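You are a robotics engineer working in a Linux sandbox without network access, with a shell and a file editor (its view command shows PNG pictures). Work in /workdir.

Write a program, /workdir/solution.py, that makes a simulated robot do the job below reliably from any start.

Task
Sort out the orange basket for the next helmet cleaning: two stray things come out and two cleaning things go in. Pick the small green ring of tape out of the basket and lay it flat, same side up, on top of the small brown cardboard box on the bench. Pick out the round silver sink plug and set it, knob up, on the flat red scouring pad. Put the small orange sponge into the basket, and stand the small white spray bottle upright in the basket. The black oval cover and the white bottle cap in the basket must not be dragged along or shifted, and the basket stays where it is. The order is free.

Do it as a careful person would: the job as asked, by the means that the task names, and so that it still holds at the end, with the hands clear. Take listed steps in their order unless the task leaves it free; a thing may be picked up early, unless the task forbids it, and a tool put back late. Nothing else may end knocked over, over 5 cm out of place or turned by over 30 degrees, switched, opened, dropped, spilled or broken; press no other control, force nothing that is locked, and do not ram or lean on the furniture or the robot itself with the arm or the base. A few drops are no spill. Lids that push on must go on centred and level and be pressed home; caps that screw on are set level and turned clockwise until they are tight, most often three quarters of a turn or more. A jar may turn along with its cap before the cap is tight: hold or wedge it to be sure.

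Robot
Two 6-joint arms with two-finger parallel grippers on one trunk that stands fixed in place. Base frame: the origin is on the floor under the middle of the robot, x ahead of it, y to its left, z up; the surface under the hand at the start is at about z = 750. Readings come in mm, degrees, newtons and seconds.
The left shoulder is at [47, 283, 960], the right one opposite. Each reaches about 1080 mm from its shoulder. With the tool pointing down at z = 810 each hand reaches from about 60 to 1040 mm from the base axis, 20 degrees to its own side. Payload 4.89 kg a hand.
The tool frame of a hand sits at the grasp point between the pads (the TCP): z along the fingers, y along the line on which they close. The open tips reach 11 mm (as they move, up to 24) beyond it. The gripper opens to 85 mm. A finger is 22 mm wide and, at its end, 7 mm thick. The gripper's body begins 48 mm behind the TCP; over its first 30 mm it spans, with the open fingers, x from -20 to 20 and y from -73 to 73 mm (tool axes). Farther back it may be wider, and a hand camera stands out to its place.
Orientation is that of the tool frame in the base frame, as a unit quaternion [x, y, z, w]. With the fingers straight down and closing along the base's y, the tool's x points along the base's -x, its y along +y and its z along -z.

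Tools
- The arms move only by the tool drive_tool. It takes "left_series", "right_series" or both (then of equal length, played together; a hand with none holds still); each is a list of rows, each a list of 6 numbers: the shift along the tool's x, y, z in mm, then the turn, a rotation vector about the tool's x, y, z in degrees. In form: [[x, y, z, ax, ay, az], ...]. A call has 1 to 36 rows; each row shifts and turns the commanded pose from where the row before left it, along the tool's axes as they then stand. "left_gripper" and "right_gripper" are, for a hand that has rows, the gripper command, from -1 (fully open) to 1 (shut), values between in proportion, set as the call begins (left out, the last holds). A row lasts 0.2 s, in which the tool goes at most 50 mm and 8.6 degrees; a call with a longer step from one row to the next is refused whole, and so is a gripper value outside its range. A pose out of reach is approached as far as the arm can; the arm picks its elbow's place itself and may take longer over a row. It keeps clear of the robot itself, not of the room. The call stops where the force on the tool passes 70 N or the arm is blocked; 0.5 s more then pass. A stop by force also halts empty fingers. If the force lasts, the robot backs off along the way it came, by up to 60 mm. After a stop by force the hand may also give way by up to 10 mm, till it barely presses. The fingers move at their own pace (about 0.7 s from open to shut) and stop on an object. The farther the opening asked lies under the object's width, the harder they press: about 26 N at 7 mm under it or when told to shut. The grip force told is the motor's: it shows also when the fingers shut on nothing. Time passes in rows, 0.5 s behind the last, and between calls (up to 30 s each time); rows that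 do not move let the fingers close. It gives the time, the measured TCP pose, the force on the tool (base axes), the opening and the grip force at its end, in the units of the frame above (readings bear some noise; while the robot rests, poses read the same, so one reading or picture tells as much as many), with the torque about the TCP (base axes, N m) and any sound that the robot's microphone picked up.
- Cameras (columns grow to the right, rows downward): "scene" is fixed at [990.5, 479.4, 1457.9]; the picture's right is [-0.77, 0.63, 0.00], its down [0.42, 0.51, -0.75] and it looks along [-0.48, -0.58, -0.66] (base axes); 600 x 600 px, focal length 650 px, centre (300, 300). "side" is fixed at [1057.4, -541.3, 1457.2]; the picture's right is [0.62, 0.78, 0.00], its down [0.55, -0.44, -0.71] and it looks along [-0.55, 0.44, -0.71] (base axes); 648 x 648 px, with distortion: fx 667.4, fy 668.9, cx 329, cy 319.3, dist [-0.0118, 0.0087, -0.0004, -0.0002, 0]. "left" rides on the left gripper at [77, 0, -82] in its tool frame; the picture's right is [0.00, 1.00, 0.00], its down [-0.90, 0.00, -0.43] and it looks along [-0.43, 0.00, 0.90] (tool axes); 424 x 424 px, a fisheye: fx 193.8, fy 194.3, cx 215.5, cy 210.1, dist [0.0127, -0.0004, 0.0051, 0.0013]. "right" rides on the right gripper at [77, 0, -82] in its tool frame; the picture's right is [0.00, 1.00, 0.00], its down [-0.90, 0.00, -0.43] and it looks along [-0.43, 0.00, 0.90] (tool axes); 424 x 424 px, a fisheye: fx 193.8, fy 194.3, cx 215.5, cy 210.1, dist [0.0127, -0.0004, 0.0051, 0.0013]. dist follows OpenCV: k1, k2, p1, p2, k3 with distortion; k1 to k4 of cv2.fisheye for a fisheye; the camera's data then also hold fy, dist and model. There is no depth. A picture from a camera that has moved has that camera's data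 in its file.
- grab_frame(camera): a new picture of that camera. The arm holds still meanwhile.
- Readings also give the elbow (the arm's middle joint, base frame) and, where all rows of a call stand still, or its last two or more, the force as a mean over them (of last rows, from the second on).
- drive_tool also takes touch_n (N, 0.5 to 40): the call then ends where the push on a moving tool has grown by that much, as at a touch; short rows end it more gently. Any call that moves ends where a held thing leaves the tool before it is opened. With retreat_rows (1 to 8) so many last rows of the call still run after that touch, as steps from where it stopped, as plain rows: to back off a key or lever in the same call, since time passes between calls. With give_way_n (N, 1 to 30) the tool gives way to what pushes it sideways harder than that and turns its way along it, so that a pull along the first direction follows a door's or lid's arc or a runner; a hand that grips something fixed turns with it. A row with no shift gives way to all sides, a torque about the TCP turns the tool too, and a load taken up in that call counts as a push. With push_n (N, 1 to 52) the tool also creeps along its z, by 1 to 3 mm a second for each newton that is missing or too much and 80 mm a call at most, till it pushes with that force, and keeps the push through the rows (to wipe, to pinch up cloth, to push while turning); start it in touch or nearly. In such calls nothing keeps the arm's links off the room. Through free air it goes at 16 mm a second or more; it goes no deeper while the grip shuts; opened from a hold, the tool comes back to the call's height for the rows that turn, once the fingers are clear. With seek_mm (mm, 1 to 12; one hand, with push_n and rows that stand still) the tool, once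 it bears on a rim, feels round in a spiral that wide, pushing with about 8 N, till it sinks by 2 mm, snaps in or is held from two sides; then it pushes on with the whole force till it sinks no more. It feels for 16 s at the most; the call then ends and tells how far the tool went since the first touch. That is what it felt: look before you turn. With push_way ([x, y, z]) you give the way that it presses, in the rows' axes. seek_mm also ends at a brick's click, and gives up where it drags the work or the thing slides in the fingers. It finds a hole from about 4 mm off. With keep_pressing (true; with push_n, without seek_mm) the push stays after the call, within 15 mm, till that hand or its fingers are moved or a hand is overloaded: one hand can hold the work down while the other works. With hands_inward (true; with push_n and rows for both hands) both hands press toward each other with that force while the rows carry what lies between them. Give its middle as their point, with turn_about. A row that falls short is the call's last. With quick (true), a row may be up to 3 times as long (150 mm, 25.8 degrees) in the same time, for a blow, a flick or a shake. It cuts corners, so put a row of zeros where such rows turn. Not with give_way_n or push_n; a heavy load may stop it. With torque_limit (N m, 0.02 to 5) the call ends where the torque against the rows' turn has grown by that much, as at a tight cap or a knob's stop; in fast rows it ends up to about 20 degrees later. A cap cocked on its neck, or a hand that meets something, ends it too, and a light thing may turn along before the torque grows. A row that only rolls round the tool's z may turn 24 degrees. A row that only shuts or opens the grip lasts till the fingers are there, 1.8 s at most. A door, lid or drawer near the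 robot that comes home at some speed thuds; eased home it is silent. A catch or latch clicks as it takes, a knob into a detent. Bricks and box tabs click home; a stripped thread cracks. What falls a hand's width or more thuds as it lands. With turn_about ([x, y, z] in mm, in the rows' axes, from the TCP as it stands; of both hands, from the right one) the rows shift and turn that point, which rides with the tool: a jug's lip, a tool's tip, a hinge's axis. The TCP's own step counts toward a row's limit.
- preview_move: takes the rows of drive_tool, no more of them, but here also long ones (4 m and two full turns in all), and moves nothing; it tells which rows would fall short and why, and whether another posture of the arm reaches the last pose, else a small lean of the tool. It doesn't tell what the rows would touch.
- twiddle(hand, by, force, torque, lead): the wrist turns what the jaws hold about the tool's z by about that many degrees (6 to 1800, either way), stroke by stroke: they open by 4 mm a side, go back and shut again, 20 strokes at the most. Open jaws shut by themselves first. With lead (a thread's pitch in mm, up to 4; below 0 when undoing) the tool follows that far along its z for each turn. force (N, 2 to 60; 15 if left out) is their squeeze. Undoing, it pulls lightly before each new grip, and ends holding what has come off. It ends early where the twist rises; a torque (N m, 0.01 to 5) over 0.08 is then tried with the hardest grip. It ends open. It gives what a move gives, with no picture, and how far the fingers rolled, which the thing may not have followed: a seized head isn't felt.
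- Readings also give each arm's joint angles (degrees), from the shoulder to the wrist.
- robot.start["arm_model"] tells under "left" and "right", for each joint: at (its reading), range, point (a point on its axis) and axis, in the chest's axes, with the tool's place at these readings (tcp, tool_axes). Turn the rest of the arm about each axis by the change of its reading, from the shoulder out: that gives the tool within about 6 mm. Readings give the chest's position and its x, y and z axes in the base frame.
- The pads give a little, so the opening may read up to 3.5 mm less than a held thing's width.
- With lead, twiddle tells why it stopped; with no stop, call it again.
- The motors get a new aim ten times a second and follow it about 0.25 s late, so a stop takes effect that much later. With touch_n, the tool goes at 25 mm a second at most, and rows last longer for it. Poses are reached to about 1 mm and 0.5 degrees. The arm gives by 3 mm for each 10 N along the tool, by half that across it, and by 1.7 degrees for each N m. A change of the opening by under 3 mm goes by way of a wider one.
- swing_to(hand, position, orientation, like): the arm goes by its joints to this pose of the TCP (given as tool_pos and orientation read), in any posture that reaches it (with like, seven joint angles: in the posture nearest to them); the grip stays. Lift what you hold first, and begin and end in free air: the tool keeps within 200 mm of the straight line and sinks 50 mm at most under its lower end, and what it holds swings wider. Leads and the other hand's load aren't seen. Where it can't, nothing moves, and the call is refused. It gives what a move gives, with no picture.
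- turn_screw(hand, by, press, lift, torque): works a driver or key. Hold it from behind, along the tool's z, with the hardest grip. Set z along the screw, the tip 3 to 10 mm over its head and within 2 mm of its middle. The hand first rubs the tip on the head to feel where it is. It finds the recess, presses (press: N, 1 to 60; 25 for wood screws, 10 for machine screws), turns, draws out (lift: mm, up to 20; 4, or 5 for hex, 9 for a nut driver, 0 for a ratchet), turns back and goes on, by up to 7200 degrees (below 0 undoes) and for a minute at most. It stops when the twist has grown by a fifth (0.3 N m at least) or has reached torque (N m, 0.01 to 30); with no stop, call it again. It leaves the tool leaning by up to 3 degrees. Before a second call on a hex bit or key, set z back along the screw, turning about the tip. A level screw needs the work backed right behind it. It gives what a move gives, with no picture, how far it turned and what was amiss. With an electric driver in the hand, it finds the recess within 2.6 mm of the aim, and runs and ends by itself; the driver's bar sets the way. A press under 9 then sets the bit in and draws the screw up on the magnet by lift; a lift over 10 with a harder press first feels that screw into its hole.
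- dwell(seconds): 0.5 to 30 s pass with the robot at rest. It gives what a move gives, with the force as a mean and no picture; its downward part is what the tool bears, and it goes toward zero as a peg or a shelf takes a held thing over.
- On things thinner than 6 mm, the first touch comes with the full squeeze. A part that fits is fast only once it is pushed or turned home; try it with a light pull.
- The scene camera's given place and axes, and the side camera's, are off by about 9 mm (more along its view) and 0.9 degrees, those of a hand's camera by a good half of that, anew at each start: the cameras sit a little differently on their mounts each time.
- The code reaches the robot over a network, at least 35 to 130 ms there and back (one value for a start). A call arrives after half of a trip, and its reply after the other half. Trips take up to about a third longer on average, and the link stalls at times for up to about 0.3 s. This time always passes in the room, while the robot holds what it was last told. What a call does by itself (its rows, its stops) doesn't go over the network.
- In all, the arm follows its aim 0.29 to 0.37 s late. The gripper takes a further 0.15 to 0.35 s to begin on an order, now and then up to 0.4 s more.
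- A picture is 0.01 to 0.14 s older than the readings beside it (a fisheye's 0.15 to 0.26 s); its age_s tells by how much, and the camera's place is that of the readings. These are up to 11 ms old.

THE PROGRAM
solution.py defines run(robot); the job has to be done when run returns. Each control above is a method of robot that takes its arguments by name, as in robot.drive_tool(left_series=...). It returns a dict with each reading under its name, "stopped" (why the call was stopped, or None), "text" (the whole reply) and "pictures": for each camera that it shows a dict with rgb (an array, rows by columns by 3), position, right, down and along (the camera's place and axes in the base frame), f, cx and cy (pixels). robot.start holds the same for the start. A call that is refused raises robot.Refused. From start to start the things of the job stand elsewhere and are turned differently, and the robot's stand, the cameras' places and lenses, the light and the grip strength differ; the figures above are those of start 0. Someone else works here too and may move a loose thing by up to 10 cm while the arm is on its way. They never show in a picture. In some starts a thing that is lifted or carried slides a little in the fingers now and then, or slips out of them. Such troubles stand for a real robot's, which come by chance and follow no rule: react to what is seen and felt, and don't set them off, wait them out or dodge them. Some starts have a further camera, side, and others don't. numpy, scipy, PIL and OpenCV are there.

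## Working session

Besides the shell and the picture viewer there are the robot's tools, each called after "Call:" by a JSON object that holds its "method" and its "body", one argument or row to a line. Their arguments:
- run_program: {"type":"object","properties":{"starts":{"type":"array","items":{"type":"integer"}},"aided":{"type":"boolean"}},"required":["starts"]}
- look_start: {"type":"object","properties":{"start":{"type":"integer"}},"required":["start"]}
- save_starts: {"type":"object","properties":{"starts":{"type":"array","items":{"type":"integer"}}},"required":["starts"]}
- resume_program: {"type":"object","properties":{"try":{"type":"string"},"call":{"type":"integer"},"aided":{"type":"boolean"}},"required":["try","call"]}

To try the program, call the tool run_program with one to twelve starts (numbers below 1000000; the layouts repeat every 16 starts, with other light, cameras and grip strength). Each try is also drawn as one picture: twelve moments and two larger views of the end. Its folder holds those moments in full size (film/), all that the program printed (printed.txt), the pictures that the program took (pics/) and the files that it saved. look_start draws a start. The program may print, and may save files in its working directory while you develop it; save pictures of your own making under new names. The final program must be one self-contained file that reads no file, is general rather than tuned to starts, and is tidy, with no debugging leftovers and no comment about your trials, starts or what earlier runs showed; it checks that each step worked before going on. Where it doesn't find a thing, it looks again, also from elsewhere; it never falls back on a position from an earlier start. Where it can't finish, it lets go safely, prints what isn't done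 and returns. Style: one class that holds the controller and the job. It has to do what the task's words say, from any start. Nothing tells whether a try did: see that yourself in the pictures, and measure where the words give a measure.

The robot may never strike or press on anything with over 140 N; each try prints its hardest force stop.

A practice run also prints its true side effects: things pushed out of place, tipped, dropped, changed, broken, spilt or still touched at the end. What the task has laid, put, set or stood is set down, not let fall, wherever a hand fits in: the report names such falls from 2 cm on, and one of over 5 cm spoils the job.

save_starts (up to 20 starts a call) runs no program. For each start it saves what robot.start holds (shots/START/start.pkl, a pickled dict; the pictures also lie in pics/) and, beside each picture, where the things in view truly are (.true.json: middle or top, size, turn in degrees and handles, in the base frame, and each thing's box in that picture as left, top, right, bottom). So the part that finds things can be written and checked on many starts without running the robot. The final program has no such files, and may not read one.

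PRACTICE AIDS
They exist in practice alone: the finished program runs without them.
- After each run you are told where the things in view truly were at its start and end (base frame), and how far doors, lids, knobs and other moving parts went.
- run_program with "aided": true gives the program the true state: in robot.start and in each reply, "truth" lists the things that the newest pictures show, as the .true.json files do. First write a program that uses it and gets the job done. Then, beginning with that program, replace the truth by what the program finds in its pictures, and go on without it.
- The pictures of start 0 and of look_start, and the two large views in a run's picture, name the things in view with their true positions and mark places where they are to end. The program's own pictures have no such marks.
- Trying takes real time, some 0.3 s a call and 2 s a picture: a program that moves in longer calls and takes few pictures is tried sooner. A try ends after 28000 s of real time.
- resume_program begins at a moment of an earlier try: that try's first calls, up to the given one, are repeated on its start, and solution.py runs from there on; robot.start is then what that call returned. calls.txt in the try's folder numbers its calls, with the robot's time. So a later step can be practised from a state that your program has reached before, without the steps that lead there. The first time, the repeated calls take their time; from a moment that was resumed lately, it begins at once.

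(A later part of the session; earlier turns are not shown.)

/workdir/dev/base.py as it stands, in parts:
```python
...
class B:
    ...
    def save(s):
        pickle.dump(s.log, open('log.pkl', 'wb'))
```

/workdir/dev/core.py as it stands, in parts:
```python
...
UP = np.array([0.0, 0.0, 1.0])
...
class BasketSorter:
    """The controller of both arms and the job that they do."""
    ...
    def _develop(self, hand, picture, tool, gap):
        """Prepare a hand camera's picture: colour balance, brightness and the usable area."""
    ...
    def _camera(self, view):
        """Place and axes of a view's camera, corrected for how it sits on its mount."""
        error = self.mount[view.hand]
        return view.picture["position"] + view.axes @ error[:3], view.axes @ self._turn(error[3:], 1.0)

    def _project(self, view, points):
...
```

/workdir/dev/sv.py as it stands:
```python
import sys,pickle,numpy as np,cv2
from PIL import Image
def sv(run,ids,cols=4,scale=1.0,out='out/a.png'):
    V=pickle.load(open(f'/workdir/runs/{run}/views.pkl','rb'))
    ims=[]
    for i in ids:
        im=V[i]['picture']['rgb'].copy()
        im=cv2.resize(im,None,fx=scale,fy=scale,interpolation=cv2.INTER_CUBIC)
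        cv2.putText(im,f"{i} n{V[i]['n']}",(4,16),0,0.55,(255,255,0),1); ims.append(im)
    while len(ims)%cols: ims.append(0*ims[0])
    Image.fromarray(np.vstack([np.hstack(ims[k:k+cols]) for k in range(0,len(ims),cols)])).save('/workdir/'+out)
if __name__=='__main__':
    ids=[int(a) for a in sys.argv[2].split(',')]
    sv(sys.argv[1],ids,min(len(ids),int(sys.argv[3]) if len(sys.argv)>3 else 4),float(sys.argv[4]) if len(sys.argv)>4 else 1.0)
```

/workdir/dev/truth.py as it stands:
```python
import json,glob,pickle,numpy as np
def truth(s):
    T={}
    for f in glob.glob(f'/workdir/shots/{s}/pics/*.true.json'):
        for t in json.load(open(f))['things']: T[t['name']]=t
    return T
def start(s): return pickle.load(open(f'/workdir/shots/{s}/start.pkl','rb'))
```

```bash
cd /workdir; python3 - <<'E'
import pickle,numpy as np
from types import SimpleNamespace
for s in range(1,9):
    V=pickle.load(open(f'runs/006_start{s}/views.pkl','rb'))
    last=None
    for i,v in enumerate(V):
        h=v['held']
        if h and h.name in v['truth']:
            T=v['tool']; th=v['things'][h.name]
            mid={'tape':9.5,'plug':13.5,'sponge':12,'bottle':66}[h.name]
            d=np.array(v['truth'][h.name]['centre'])-(th.pos+th.rot[:,2]*mid)
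            key=(h.name)
            if key!=last: print(s,i,h.name,'lean %.0f'%np.degrees(np.arcsin(T.rot[2,0])),'gap',v['gap'],'true-believed',np.round(d,1))
            last=key
E
python3 dev/sv.py 006_start6 29,30,31,32 4 0.9 && cp out/a.png out/b.png; python3 - <<'E'
import sys; sys.path.insert(0,'/workdir/dev')
import pickle,cv2,numpy as np
from PIL import Image
V=pickle.load(open('/workdir/runs/006_start6/views.pkl','rb'))
print(V[30]['truth']['bottle'])
a=np.array(Image.open('/workdir/out/b.png'))
W=pickle.load(open('/workdir/runs/005_start0/views.pkl','rb'))
c=[cv2.resize(W[i]['picture']['rgb'][y:y+190,x:x+190],(382,382),interpolation=cv2.INTER_CUBIC) for i,x,y in ((46,120,160),(22,120,170),(13,120,160))]
c.append(cv2.resize(V[30]['picture']['rgb'][40:200,130:290],(382,382),interpolation=cv2.INTER_CUBIC))
Image.fromarray(np.vstack([a,np.hstack(c)])).save('/workdir/out/a.png')
E
```

```text
1 12 tape lean 0 gap 61.2 true-believed [-0.3  0.1 -0.7]
1 18 plug lean 26 gap 20.4 true-believed [-0.4  0.6 -0. ]
1 24 sponge lean -0 gap 8.7 true-believed [ 1.6 -0.2 -1.1]
1 39 bottle lean -18 gap 24.3 true-believed [ 1.8 -0.6  0.6]
2 15 tape lean 0 gap 60.7 true-believed [-0.4  0.3  0.1]
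2 21 plug lean 18 gap 20.7 true-believed [-1.7  0.3 -0.5]
2 27 sponge lean 26 gap 4.2 true-believed [ 2.5  2.4 -9.5]
2 39 bottle lean -0 gap 24.1 true-believed [-0.3 -0.   0.7]
3 14 tape lean 0 gap 61.2 true-believed [ 0.8 -0.4 -0.4]
3 23 plug lean -18 gap 20.7 true-believed [ 0.2  0.  -0.1]
3 29 sponge lean 26 gap 6.6 true-believed [ 0.5 -0.6 -1.3]
3 41 bottle lean 0 gap 23.9 true-believed [0.3 0.4 0.8]
4 12 tape lean 0 gap 60.0 true-believed [ 0.8 -0.8 -9.9]
4 22 plug lean -0 gap 20.7 true-believed [ 0.1 -0.4  0.6]
4 32 sponge lean -0 gap 3.0 true-believed [ -0.1   0.3 -16.5]
4 38 bottle lean -0 gap 23.9 true-believed [0.3 0.4 0.1]
5 12 tape lean -0 gap 59.8 true-believed [-0.  -0.4 -0. ]
5 20 plug lean -18 gap 20.9 true-believed [-0.4  0.6 -0.2]
5 26 sponge lean 26 gap 8.5 true-believed [-0.2  0.4 -1.5]
5 35 bottle lean 0 gap 24.8 true-believed [-0.9  0.2  0.9]
6 12 tape lean 0 gap 61.2 true-believed [ 0.4 -0.3 -0.3]
6 18 plug lean -18 gap 20.7 true-believed [ 0.8 -0.6  0.6]
6 24 sponge lean -0 gap 8.6 true-believed [-0.1 -0.3 -1.6]
7 15 tape lean 0 gap 61.6 true-believed [-0.2 -0.4 -0.1]
7 21 plug lean 18 gap 20.7 true-believed [-2.3 -0.8 -0.4]
7 27 sponge lean 0 gap 8.3 true-believed [-0.9  0.2 -1.1]
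7 35 bottle lean -0 gap 24.0 true-believed [-0.3 -0.3  0.2]
8 12 tape lean -0 gap 60.6 true-believed [ 0.3  0.2 -0.2]
8 18 plug lean -18 gap 20.8 true-believed [ 1.3 -0.4 -0.1]
8 24 sponge lean 10 gap 7.3 true-believed [ 0.2  0.2 -1.1]
8 30 bottle lean -10 gap 24.8 true-believed [ 0.7  1.  -0. ]
{'name': 'small white spray bottle', 'centre': [628.0, 67.0, 768.0], 'size': [37.0, 37.0, 133.0], 'yaw': -4.0, 'tilt': 90, 'foot_top_z': [750.0, 787.0]}
```

View /workdir/out/a.png

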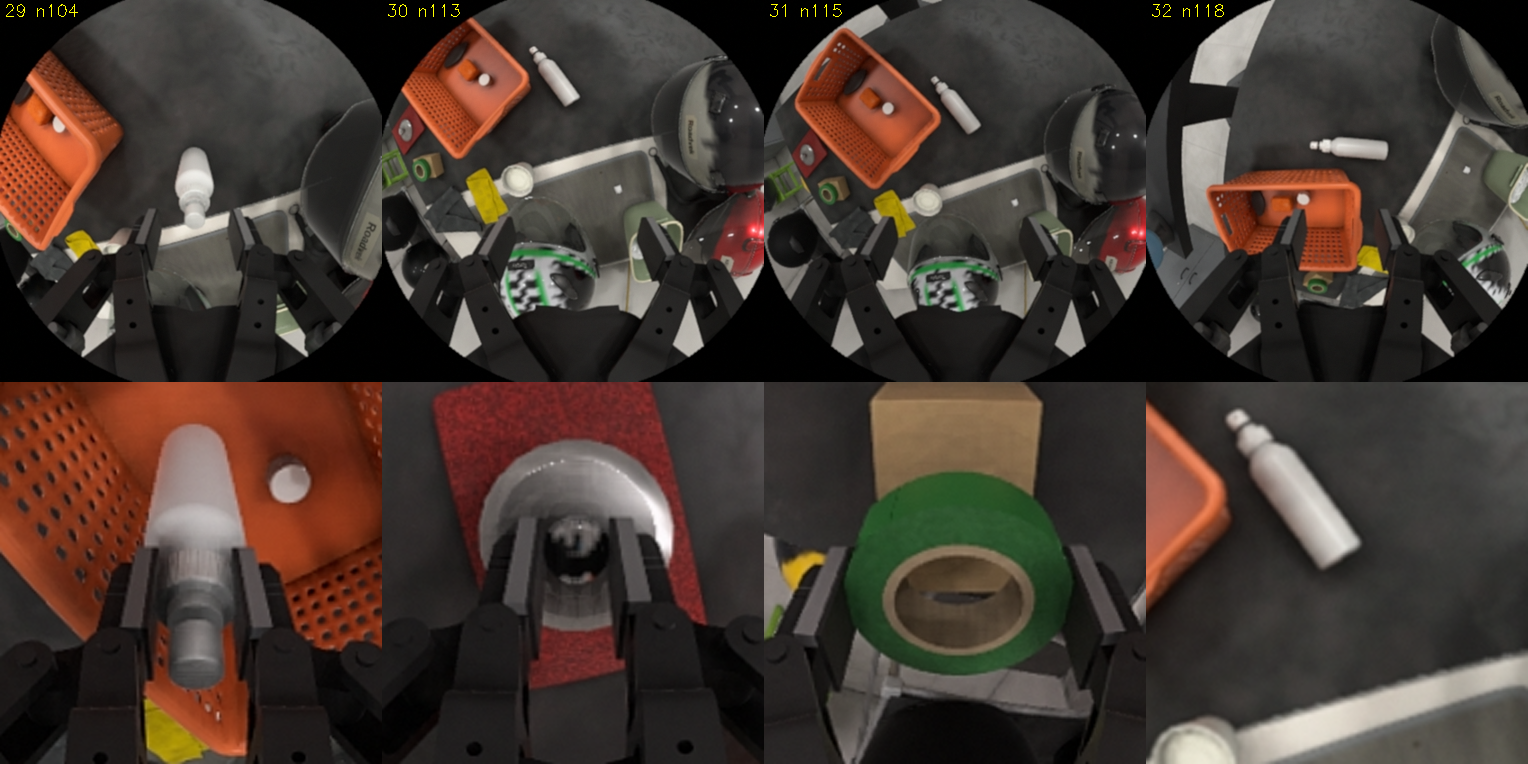

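```bash
cd /workdir; awk '$1>=86 && $1<=112' runs/006_start1/dev.txt | grep -v "drive\|in hand" | cut -c1-170; for s in 1 2 3 4 5 6 7 8; do echo "== $s"; grep -E "detect" runs/006_start$s/dev.txt | awk '{print $4, ($5=="None"?"None":"ok")}' | sort | uniq -c | grep None | tr '\n' ' '; echo;  grep -E "PLAN" runs/006_start$s/dev.txt | sed -E "s/.*PLAN (\w+).*attitude': (\[[^]]*\]), 'room': ([-0-9.]+).*/\1\2\3/" | uniq | tr '\n' ' '; echo; done; python3 dev/sv.py 006_start1 24,25,26,27,28,29,30,35 4 0.9
```

```text
88 210.1 look 24 left [ 546. -122. 1012.]
88 210.1 detect cover None None
90 215.7 look 25 left [ 545. -123.  898.]
90 215.7 detect basket None None
93 222.0 look 26 left [ 592. -106. 1120.]
93 222.0 detect basket ([592.6, -106.1, 750.0], 18, 'err', [-0.4, 0.9]) 0.98
93 222.0 PLAN sponge {'pos': [620.2, -97.2, 780.6], 'attitude': [17.9, 0.0], 'room': 17.5, 'merit': 17.6} 0.0
95 225.4 look 27 left [ 547. -120. 1013.]
95 225.4 detect cover None None
97 231.1 look 28 left [ 546. -122.  897.]
97 231.1 detect basket None None
100 237.0 look 29 left [ 593. -106. 1119.]
100 237.0 detect basket ([592.7, -106.1, 750.0], 18, 'err', [-0.3, 0.9]) 0.98
100 237.0 PLAN sponge {'pos': [620.2, -97.2, 780.6], 'attitude': [17.9, 0.0], 'room': 17.5, 'merit': 17.6} 0.0
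102 240.5 look 30 left [ 548. -120. 1013.]
102 240.5 detect cover None None
104 246.2 look 31 left [ 546. -121.  898.]
104 246.2 detect basket None None
107 252.1 look 32 left [ 593. -106. 1120.]
107 252.1 detect basket ([592.3, -106.3, 750.0], 18, 'err', [-0.7, 0.7]) 0.98
107 252.1 PLAN sponge {'pos': [619.8, -97.4, 780.6], 'attitude': [17.9, 0.0], 'room': 17.5, 'merit': 17.6} 0.0
109 255.7 look 33 left [ 546. -120. 1013.]
109 255.7 detect cover None None
111 261.4 look 34 left [ 546. -122.  897.]
== 1
      4 basket None       4 cap None       5 cover None       2 plug None       1 sponge None 
tape[18.7, 0.0]10.7 tape[-66.1, 0.0]10.9 plug[28.7, 26.0]16.2 plug[-32.9, 26.0]40.0 sponge[-10.4, 0.0]17.4 sponge[18.7, 0.0]17.5 sponge[17.9, 0.0]17.5 bottle[-22.1, -18.0]22.5 bottle[-12.1, -18.0]22.5 
== 2
      1 basket None       1 cover None       2 plug None 
tape[40.2, 0.0]10.7 tape[-28.7, 0.0]10.8 plug[20.2, 18.0]14.7 plug[-22.1, 18.0]40.0 sponge[79.5, 26.0]15.2 sponge[-134.8, 26.0]15.4 sponge[-0.2, 0.0]15.9 bottle[-0.2, 0.0]23.2 bottle[-45.2, 0.0]23.1 
== 3
      3 basket None       2 bottle None       1 box None       1 cap None       1 cover None       2 pad None 
tape[63.0, 0.0]10.7 tape[-63.6, 0.0]11.4 tape[-63.8, 0.0]11.4 plug[43.0, -18.0]15.8 plug[4.6, -18.0]40.0 sponge[-9.6, 26.0]18.8 sponge[-22.0, 26.0]18.7 sponge[-155.4, 0.0]18.0 sponge[-95.4, 0.0]13.1 bottle[4.6, 0.0]23.2 bottle[-20.4, 0.0]23.6 
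== 4
      1 basket None       1 cap None       2 cover None       3 plug None 
tape[-53.0, 0.0]10.7 tape[-21.9, 0.0]10.9 plug[107.0, -18.0]14.4 plug[-13.3, -18.0]40.0 plug[-3.0, 0.0]40.0 plug[-13.3, 0.0]40.0 sponge[-100.4, 0.0]15.3 sponge[-93.0, 0.0]15.3 bottle[-13.0, 0.0]21.7 bottle[-3.0, 0.0]21.7 
== 5
      2 basket None       1 cover None       1 sponge None 
tape[8.7, 0.0]10.7 tape[-51.9, 0.0]10.3 tape[-51.7, 0.0]10.3 plug[-11.3, -18.0]15.3 plug[-36.4, -18.0]40.0 sponge[-9.7, 26.0]18.8 sponge[13.7, 26.0]18.3 sponge[-150.6, 0.0]14.9 bottle[-0.6, 0.0]23.2 bottle[14.4, 0.0]24.1 
== 6
     32 bottle None       2 box None       3 cap None       2 cover None       8 sponge None 
tape[62.1, 0.0]10.7 tape[74.3, 0.0]10.9 plug[42.1, -18.0]15.0 plug[-20.5, -18.0]40.0 sponge[-9.9, 0.0]17.4 sponge[-157.9, 0.0]17.5 bottle[-17.9, 0.0]23.2 bottle[-67.9, 0.0]21.7 bottle[-77.9, 0.0]23.2 bottle[32.1, 0.0]22.0 bottle[-77.9, 0.0]23.2 bottle[32.1, 0.0]23.2 bottle[32.1, 0.0]22.6 bottle[32.1, 0.0]23.2 bottle[-77.9, 0.0]23.1 bottle[-77.9, 0.0]23.2 bottle[32.1, 0.0]23.0 bottle[32.1, 0.0]23.2 
== 7
      1 basket None       2 cap None       3 plug None 
tape[59.6, 0.0]10.7 tape[46.1, 0.0]11.3 plug[39.6, 18.0]14.9 plug[13.5, 18.0]40.0 sponge[-9.5, 0.0]17.4 sponge[19.6, 0.0]17.6 sponge[20.5, 0.0]17.6 bottle[-39.5, 0.0]23.2 bottle[-24.5, 0.0]22.2 
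== 8
      1 basket None       1 cap None       1 plug None 
tape[77.1, 0.0]10.7 tape[30.9, 0.0]11.0 plug[57.1, -18.0]15.5 plug[-12.9, -18.0]40.0 sponge[-10.1, 10.0]16.2 sponge[-97.9, 10.0]16.3 bottle[7.1, -10.0]14.3 bottle[-22.9, -10.0]26.9 
```

View /workdir/out/a.png

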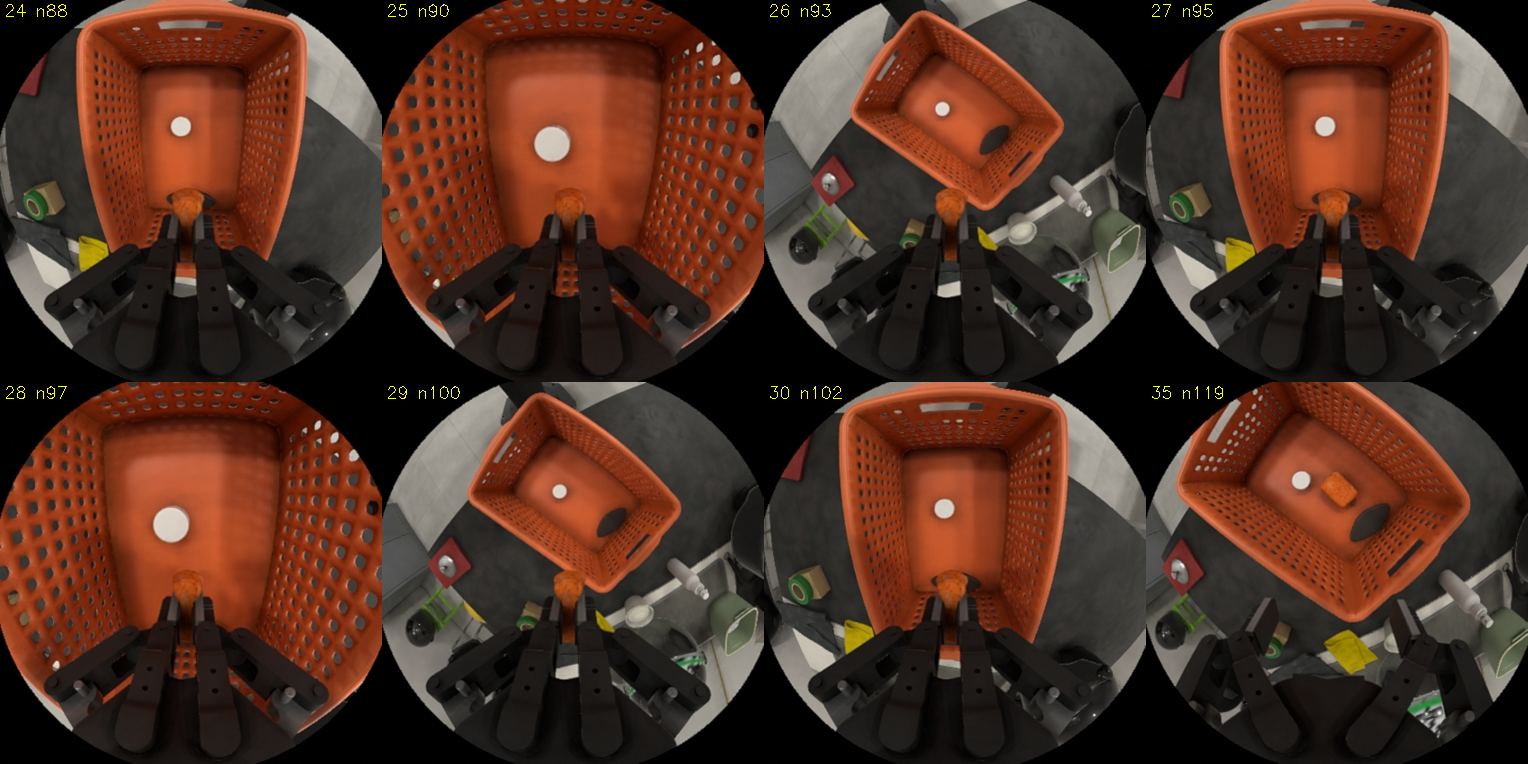

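```bash
cd /workdir
ls -l --time-style=full-iso runs/006_start*/dev.txt | awk '{print $7,$9}'; nproc; python3 - <<'E'
import sys; sys.path.insert(0,'dev')
from truth import *
import numpy as np
S=start(0)
for h in ('left','right'):
    m=S['arm_model'][h]
    for k,v in m.items(): print(h,k,np.round(v,1).tolist() if not isinstance(v,str) else v)
print({tuple(start(s)[h+'_orientation']) for s in range(20) for h in ('left','right')})
E
python3 - <<'E'
import sys,os; sys.path.insert(0,'/workdir/dev')
import pickle,cv2,numpy as np
from PIL import Image
from core import *
from truth import start
class R: start=start(0)
ims=[]
def crop(run,i,name,size,S=500):
    V=pickle.load(open(f'/workdir/runs/{run}/views.pkl','rb')); v=V[i]
    b=BasketSorter(R); b.mount=v['mount']; b.grey=v['grey']; view=b._develop(v['hand'],v['picture'],v['tool'],v['gap'])
    t=v['truth'][name]; c=np.array(t['centre']); eye=b._camera(view)[0]; d=c-eye; d[2]=0
    if name=='bottle':
        th=np.radians(20.5); a=np.array([np.cos(th),np.sin(th),0]); n=np.array([-a[1],a[0],0])
    else:
        a=UP; n=np.cross(UP,d/np.linalg.norm(d))
    g=np.linspace(-size,size,S); P=c+g[None,:,None]*n-g[:,None,None]*a
    im=cv2.remap(v['picture']['rgb'],b._project(view,P).astype(np.float32),None,cv2.INTER_CUBIC)
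    for k in range(-size,size+1,10): y=int((size-k)/(2*size)*(S-1)); cv2.line(im,(0,y),(15,y),(255,255,0),1); cv2.putText(im,str(k),(17,y+4),0,.35,(255,255,0))
    print(run,i,np.round(eye-c)); return im
Image.fromarray(np.hstack([crop('006_start6',30,'bottle',100),crop('006_start4',20,'plug',50),crop('006_start3',22,'plug',50)])).save('/workdir/out/a.png')
E
```

```text
20:08:06.057079509 runs/006_start1/dev.txt
20:07:53.438246901 runs/006_start2/dev.txt
20:07:18.550932438 runs/006_start3/dev.txt
20:04:58.634790655 runs/006_start4/dev.txt
20:07:05.004201413 runs/006_start5/dev.txt
20:08:59.023549334 runs/006_start6/dev.txt
20:05:06.389956622 runs/006_start7/dev.txt
20:04:30.127902192 runs/006_start8/dev.txt
2
left at [5.3, 9.6, 0.0, 96.6, 106.3, 90.0, 5.3]
left range [[-170.0, 170.0], [-95.0, 112.0], [0.0, 0.0], [2.0, 164.0], [-66.0, 273.0], [-170.0, 170.0], [-175.0, 175.0]]
left point [[60.0, 420.0, 0.0], [47.2, 282.6, 0.0], [47.2, 282.6, 0.0], [130.3, 406.4, 419.0], [504.9, 371.4, 309.2], [493.1, 245.0, 309.2], [592.7, 235.6, 209.2]]
left axis [[0.0, 0.0, -1.0], [0.1, 1.0, 0.0], [0.0, 0.0, 0.0], [0.1, 1.0, 0.0], [-0.1, -1.0, 0.0], [1.0, -0.1, 0.0], [0.0, 0.0, 1.0]]
006_start6 30 [ 83.  22. 377.]
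006_start4 20 [-82.   4. 254.]
006_start3 22 [-79. -72. 116.]Traceback (most recent call last):
  File "<stdin>", line 7, in <module>
    return _wrapfunc(a, 'round', decimals=decimals, out=out)
    return _wrapit(obj, method, *args, **kwds)
    result = getattr(arr, method)(*args, **kwds)
numpy._core._exceptions._UFuncOutputCastingError: Cannot cast ufunc 'multiply' output from dtype('float64') to dtype('bool') with casting rule 'same_kind'
```

View /workdir/out/a.png

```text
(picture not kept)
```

```bash
cd /workdir; python3 - <<'E'
import sys; sys.path.insert(0,'dev')
from truth import *
import numpy as np
S=start(0)
for h in ('left','right'):
    m=S['arm_model'][h]
    for k,v in m.items(): print(h,k,str(v)[:330])
print({tuple(start(s)[h+'_orientation']) for s in range(20) for h in ('left','right')})
for s in (1,5,9): print(start(s)['chest position'],start(s)['chest axes'],start(s)['arm_model']['left']['point'][0],start(s)['left_tool_pos'],start(s)['right_tool_pos'])
E
cat dev/mock.py
```

```text
left at [5.34, 9.65, 0.0, 96.62, 106.26, 90.0, 5.32]
left range [[-170.0, 170.0], [-95.0, 112.0], [0.0, 0.0], [2.0, 164.0], [-66.0, 273.0], [-170.0, 170.0], [-175.0, 175.0]]
left point [[60.0, 420.0, 0.0], [47.2, 282.6, 0.0], [47.2, 282.6, 0.0], [130.3, 406.4, 419.0], [504.9, 371.4, 309.2], [493.1, 245.0, 309.2], [592.7, 235.6, 209.2]]
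left axis [[0.0, 0.0, -1.0], [0.093, 0.9957, 0.0], [0.0, 0.0, 0.0], [0.093, 0.9957, 0.0], [-0.093, -0.9957, 0.0], [0.9957, -0.093, 0.0], [0.0001, 0.0001, 1.0]]
left slides [False, False, False, False, False, False, False]
left tcp [592.7, 235.6, 67.2]
left tool_axes [[-1.0, 0.0002, 0.0001], [0.0002, 1.0, -0.0001], [-0.0001, -0.0001, -1.0]]
right at [2.58, 4.03, 0.0, 96.43, 100.46, 90.0, 2.59]
right range [[-170.0, 170.0], [-95.0, 112.0], [0.0, 0.0], [2.0, 164.0], [-66.0, 273.0], [-170.0, 170.0], [-175.0, 175.0]]
right point [[60.0, -420.0, 0.0], [53.8, -282.1, 0.0], [53.8, -282.1, 0.0], [89.6, -411.7, 423.9], [474.6, -394.3, 352.7], [468.9, -267.4, 352.7], [568.8, -262.9, 252.7]]
right axis [[0.0, 0.0, 1.0], [-0.045, 0.999, 0.0], [0.0, 0.0, 0.0], [-0.045, 0.999, 0.0], [0.045, -0.999, 0.0], [-0.999, -0.045, 0.0001], [-0.0001, 0.0, -1.0]]
right slides [False, False, False, False, False, False, False]
right tcp [568.8, -263.0, 110.7]
right tool_axes [[-1.0, 0.0002, 0.0001], [0.0002, 1.0, 0.0], [-0.0001, 0.0, -1.0]]
{(0.0, 1.0, -0.001, 0.0), (0.0, 1.0, 0.0, 0.0), (0.0, 1.0, 0.001, -0.001), (0.001, 1.0, 0.0, 0.0)}
[-0.0, -0.1, 959.9] [[1.0, 0.0, 0.0], [0.0, 1.0, 0.0], [0.0, 0.0, 1.0]] [60.0, 420.0, 0.0] [554.6, 79.4, 1035.8] [547.2, -360.2, 1054.1]
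[0.1, 0.2, 960.0] [[1.0, -0.0002, 0.0], [0.0002, 1.0, 0.0], [0.0, 0.0, 1.0]] [60.0, 420.0, 0.0] [703.1, 349.3, 1019.6] [659.5, -275.9, 1041.0]
[-0.0, 0.1, 960.0] [[1.0, 0.0, 0.0], [0.0, 1.0, 0.0], [0.0, 0.0, 1.0]] [60.0, 420.0, 0.0] [555.8, 71.6, 1067.7] [583.1, -437.6, 1013.2]
"""crude offline robot: python3 mock.py START [event ...]"""
import sys,os,copy,time
from truth import *
exec(open('/workdir/solution.py').read())
NM={v:k for k,v in _NM.items()}
COL=dict(basket=(190,85,45),tape=(70,130,70),plug=(150,140,135),cap=(225,225,225),cover=(40,40,40),box=(165,140,100),pad=(140,50,50),sponge=(225,115,40),bottle=(160,160,160))
class Mock:
    class Refused(Exception): pass
    def __init__(m,s,hook=None):
        m.start=start(s); m.r={k:v for k,v in m.start.items() if k!='pictures'}; T=truth(s); m.hook=hook
        W=m.W=BasketSorter(m); m.held=None; m.minroom=99; m.calls=0
        for n,k in NM.items():
            t=T.get(k) or dict(T['basket'],centre=T['basket']['top'])
            W.things[n]=W._thing(n,[*t['centre'][:2],754 if n in('tape','cap','plug','cover') else 750],t.get('yaw',-10)+(90 if n in('basket','box') else 0))
        v=T['grey helmet visor']['centre']; W.helmet=np.array([v[0],v[1]+103,878.])
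        m.tool={h:W._tool(h) for h in SIDE}; m.gap={h:85.2 for h in SIDE}
        u,v=np.meshgrid(np.arange(424.),np.arange(424.)); a,b=(u-215.5)/193.8,(v-210.1)/193.8; t=np.hypot(a,b)+1e-9
        m.rays=np.dstack([a/t*np.sin(t),b/t*np.sin(t),np.cos(t)])
    def reply(m,stopped=None):
        for h in SIDE:
            m.r[h+'_tool_pos']=m.tool[h].pos.round(1).tolist(); m.r[h+'_orientation']=Rotation.from_matrix(m.tool[h].rot).as_quat().tolist(); m.r[h+'_finger_gap']=m.gap[h]
        m.r['stopped']=stopped; m.r['clock']+=1; m.r['text']=''; return dict(m.r)
    def drop(m):
        t=m.W.things[m.held[0]]; m.held=None
        t.pos[2]=m.W._support(t.name,t.pos[:2]); t.rot=m.W._turn(UP,m.W._heading(t.rot)) if abs(t.rot[2,2])>.9 or abs(t.rot[2,2])<.1 else t.rot
    def dwell(m,seconds): return m.reply()
    def drive_tool(m,touch_n=None,**k):
        h='left' if 'left_series' in k else 'right'; rows=np.array(k[h+'_series']); T=m.tool[h]; W=m.W; m.calls+=1
        assert 1<=len(rows)<=36 and np.linalg.norm(rows[:,:3],axis=1).max()<=50 and np.linalg.norm(rows[:,3:],axis=1).max()<=8.6,rows
        if h+'_gripper' in k:
            g=42.6*(1-k[h+'_gripper'])
            if m.held and g>m.gap[h]: m.drop()
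            if g<5:
                for n,G in GRIPS.items():
                    t=W.things[n]
                    if np.linalg.norm(t.pos+t.rot[:,2]*G.height-T.pos-T.rot[:,2]*14)<14:
                        g=G.widths[int(abs(t.rot[:,0]@T.rot[:,1])>.7) if len(G.widths)>1 else 0]-1; m.held=(n,(t.pos-T.pos)@T.rot,T.rot.T@t.rot,h)
            m.gap[h]=g
        for r in rows:
            T.pos=T.pos+T.rot@r[:3]; T.rot=T.rot@Rotation.from_rotvec(r[3:],degrees=True).as_matrix()
            if not W._arm(h,T.pos,T.rot)[1]: print('OUT OF REACH',h,T.pos.round())
            ign=[n for n in GRIPS if np.linalg.norm((W.things[n].pos-T.pos)[:2])<25]
            room=W._room(h,T.pos[None],T.rot[None],W._hand_points(m.gap[h]),ign+['pad'])[0]; m.minroom=min(m.minroom,room)
            if m.held and m.held[3]==h:
                t=W.things[m.held[0]]; t.pos=T.pos+T.rot@m.held[1]; t.rot=T.rot@m.held[2]
                if touch_n and t.pos[2]<W._support(t.name,t.pos[:2])-.5: m.r[h+'_contact_force']=[0,0,5]; return m.reply('touch')
            if m.hook and m.hook(m,h): return m.reply('lost')
        m.r[h+'_contact_force']=[0,0,0]
        return m.reply()
    def grab_frame(m,camera):
        T=m.tool[camera]; W=m.W
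        pic=dict(position=T.pos+T.rot@[77,0,-82],right=T.rot@[0,1,0],down=T.rot@[-.9027,0,-.4302],along=T.rot@[-.4302,0,.9027],f=193.8,fy=193.8,cx=215.5,cy=210.1,dist=np.zeros(4))
        v=Record(hand=camera,picture=pic,axes=np.c_[pic['right'],pic['down'],pic['along']]); eye=pic['position']
        im=np.full((848,848,3),62,'u1'); d=m.rays@v.axes.T; o=W.helmet-eye
        im[cv2.resize(((d@o>0)&(o@o-(d@o)**2<128**2)).astype('u1'),None,fx=2,fy=2)>0]=30
        def fill(P,c):
            if ((P-eye)@pic['along']).min()>5: cv2.fillPoly(im,[((W._project(v,W._polyline(np.vstack([P,P[:1]]),6))*2+.5)*16).astype('i4')],c,shift=4)
        def block(t,b,c):
            C=t.pos+W._corners(b)@t.rot.T
            for i in range(36): fill(C[[i,(i+1)%36,36+(i+1)%36,36+i]],c)
            fill(C[36:],c); fill(C[:36],c)
        for n in sorted(W.things,key=lambda n:(n not in('pad','basket'),W.things[n].pos[2]+SHAPES[n][-1][4])):
            for b in SHAPES[n]: block(W.things[n],b,COL[n.split()[-1]])
        for p in W._finger_parts(m.gap[camera]):
            for f in p: fill(T.pos+f@T.rot.T,(20,20,20))
        pic['rgb']=cv2.resize(im,(424,424),interpolation=cv2.INTER_AREA)
        return dict(pictures={camera:pic},truth=[dict(name=NM[n],centre=t.pos.round(1).tolist()) for n,t in W.things.items() if n in NM])
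def trial(s,hook=None,setup=None):
    os.makedirs('/tmp/mock',exist_ok=True); os.chdir('/tmp/mock'); m=Mock(s,hook); t0=time.time()
    if setup: setup(m)
    run(m)
    print(s,{n:bool(m.W._in_place(n)) for n in TARGETS},'minroom',round(m.minroom,1),'calls',m.calls,'t',round(time.time()-t0),flush=True)
if __name__=='__main__':
    for s in sys.argv[1:]: trial(int(s))
```

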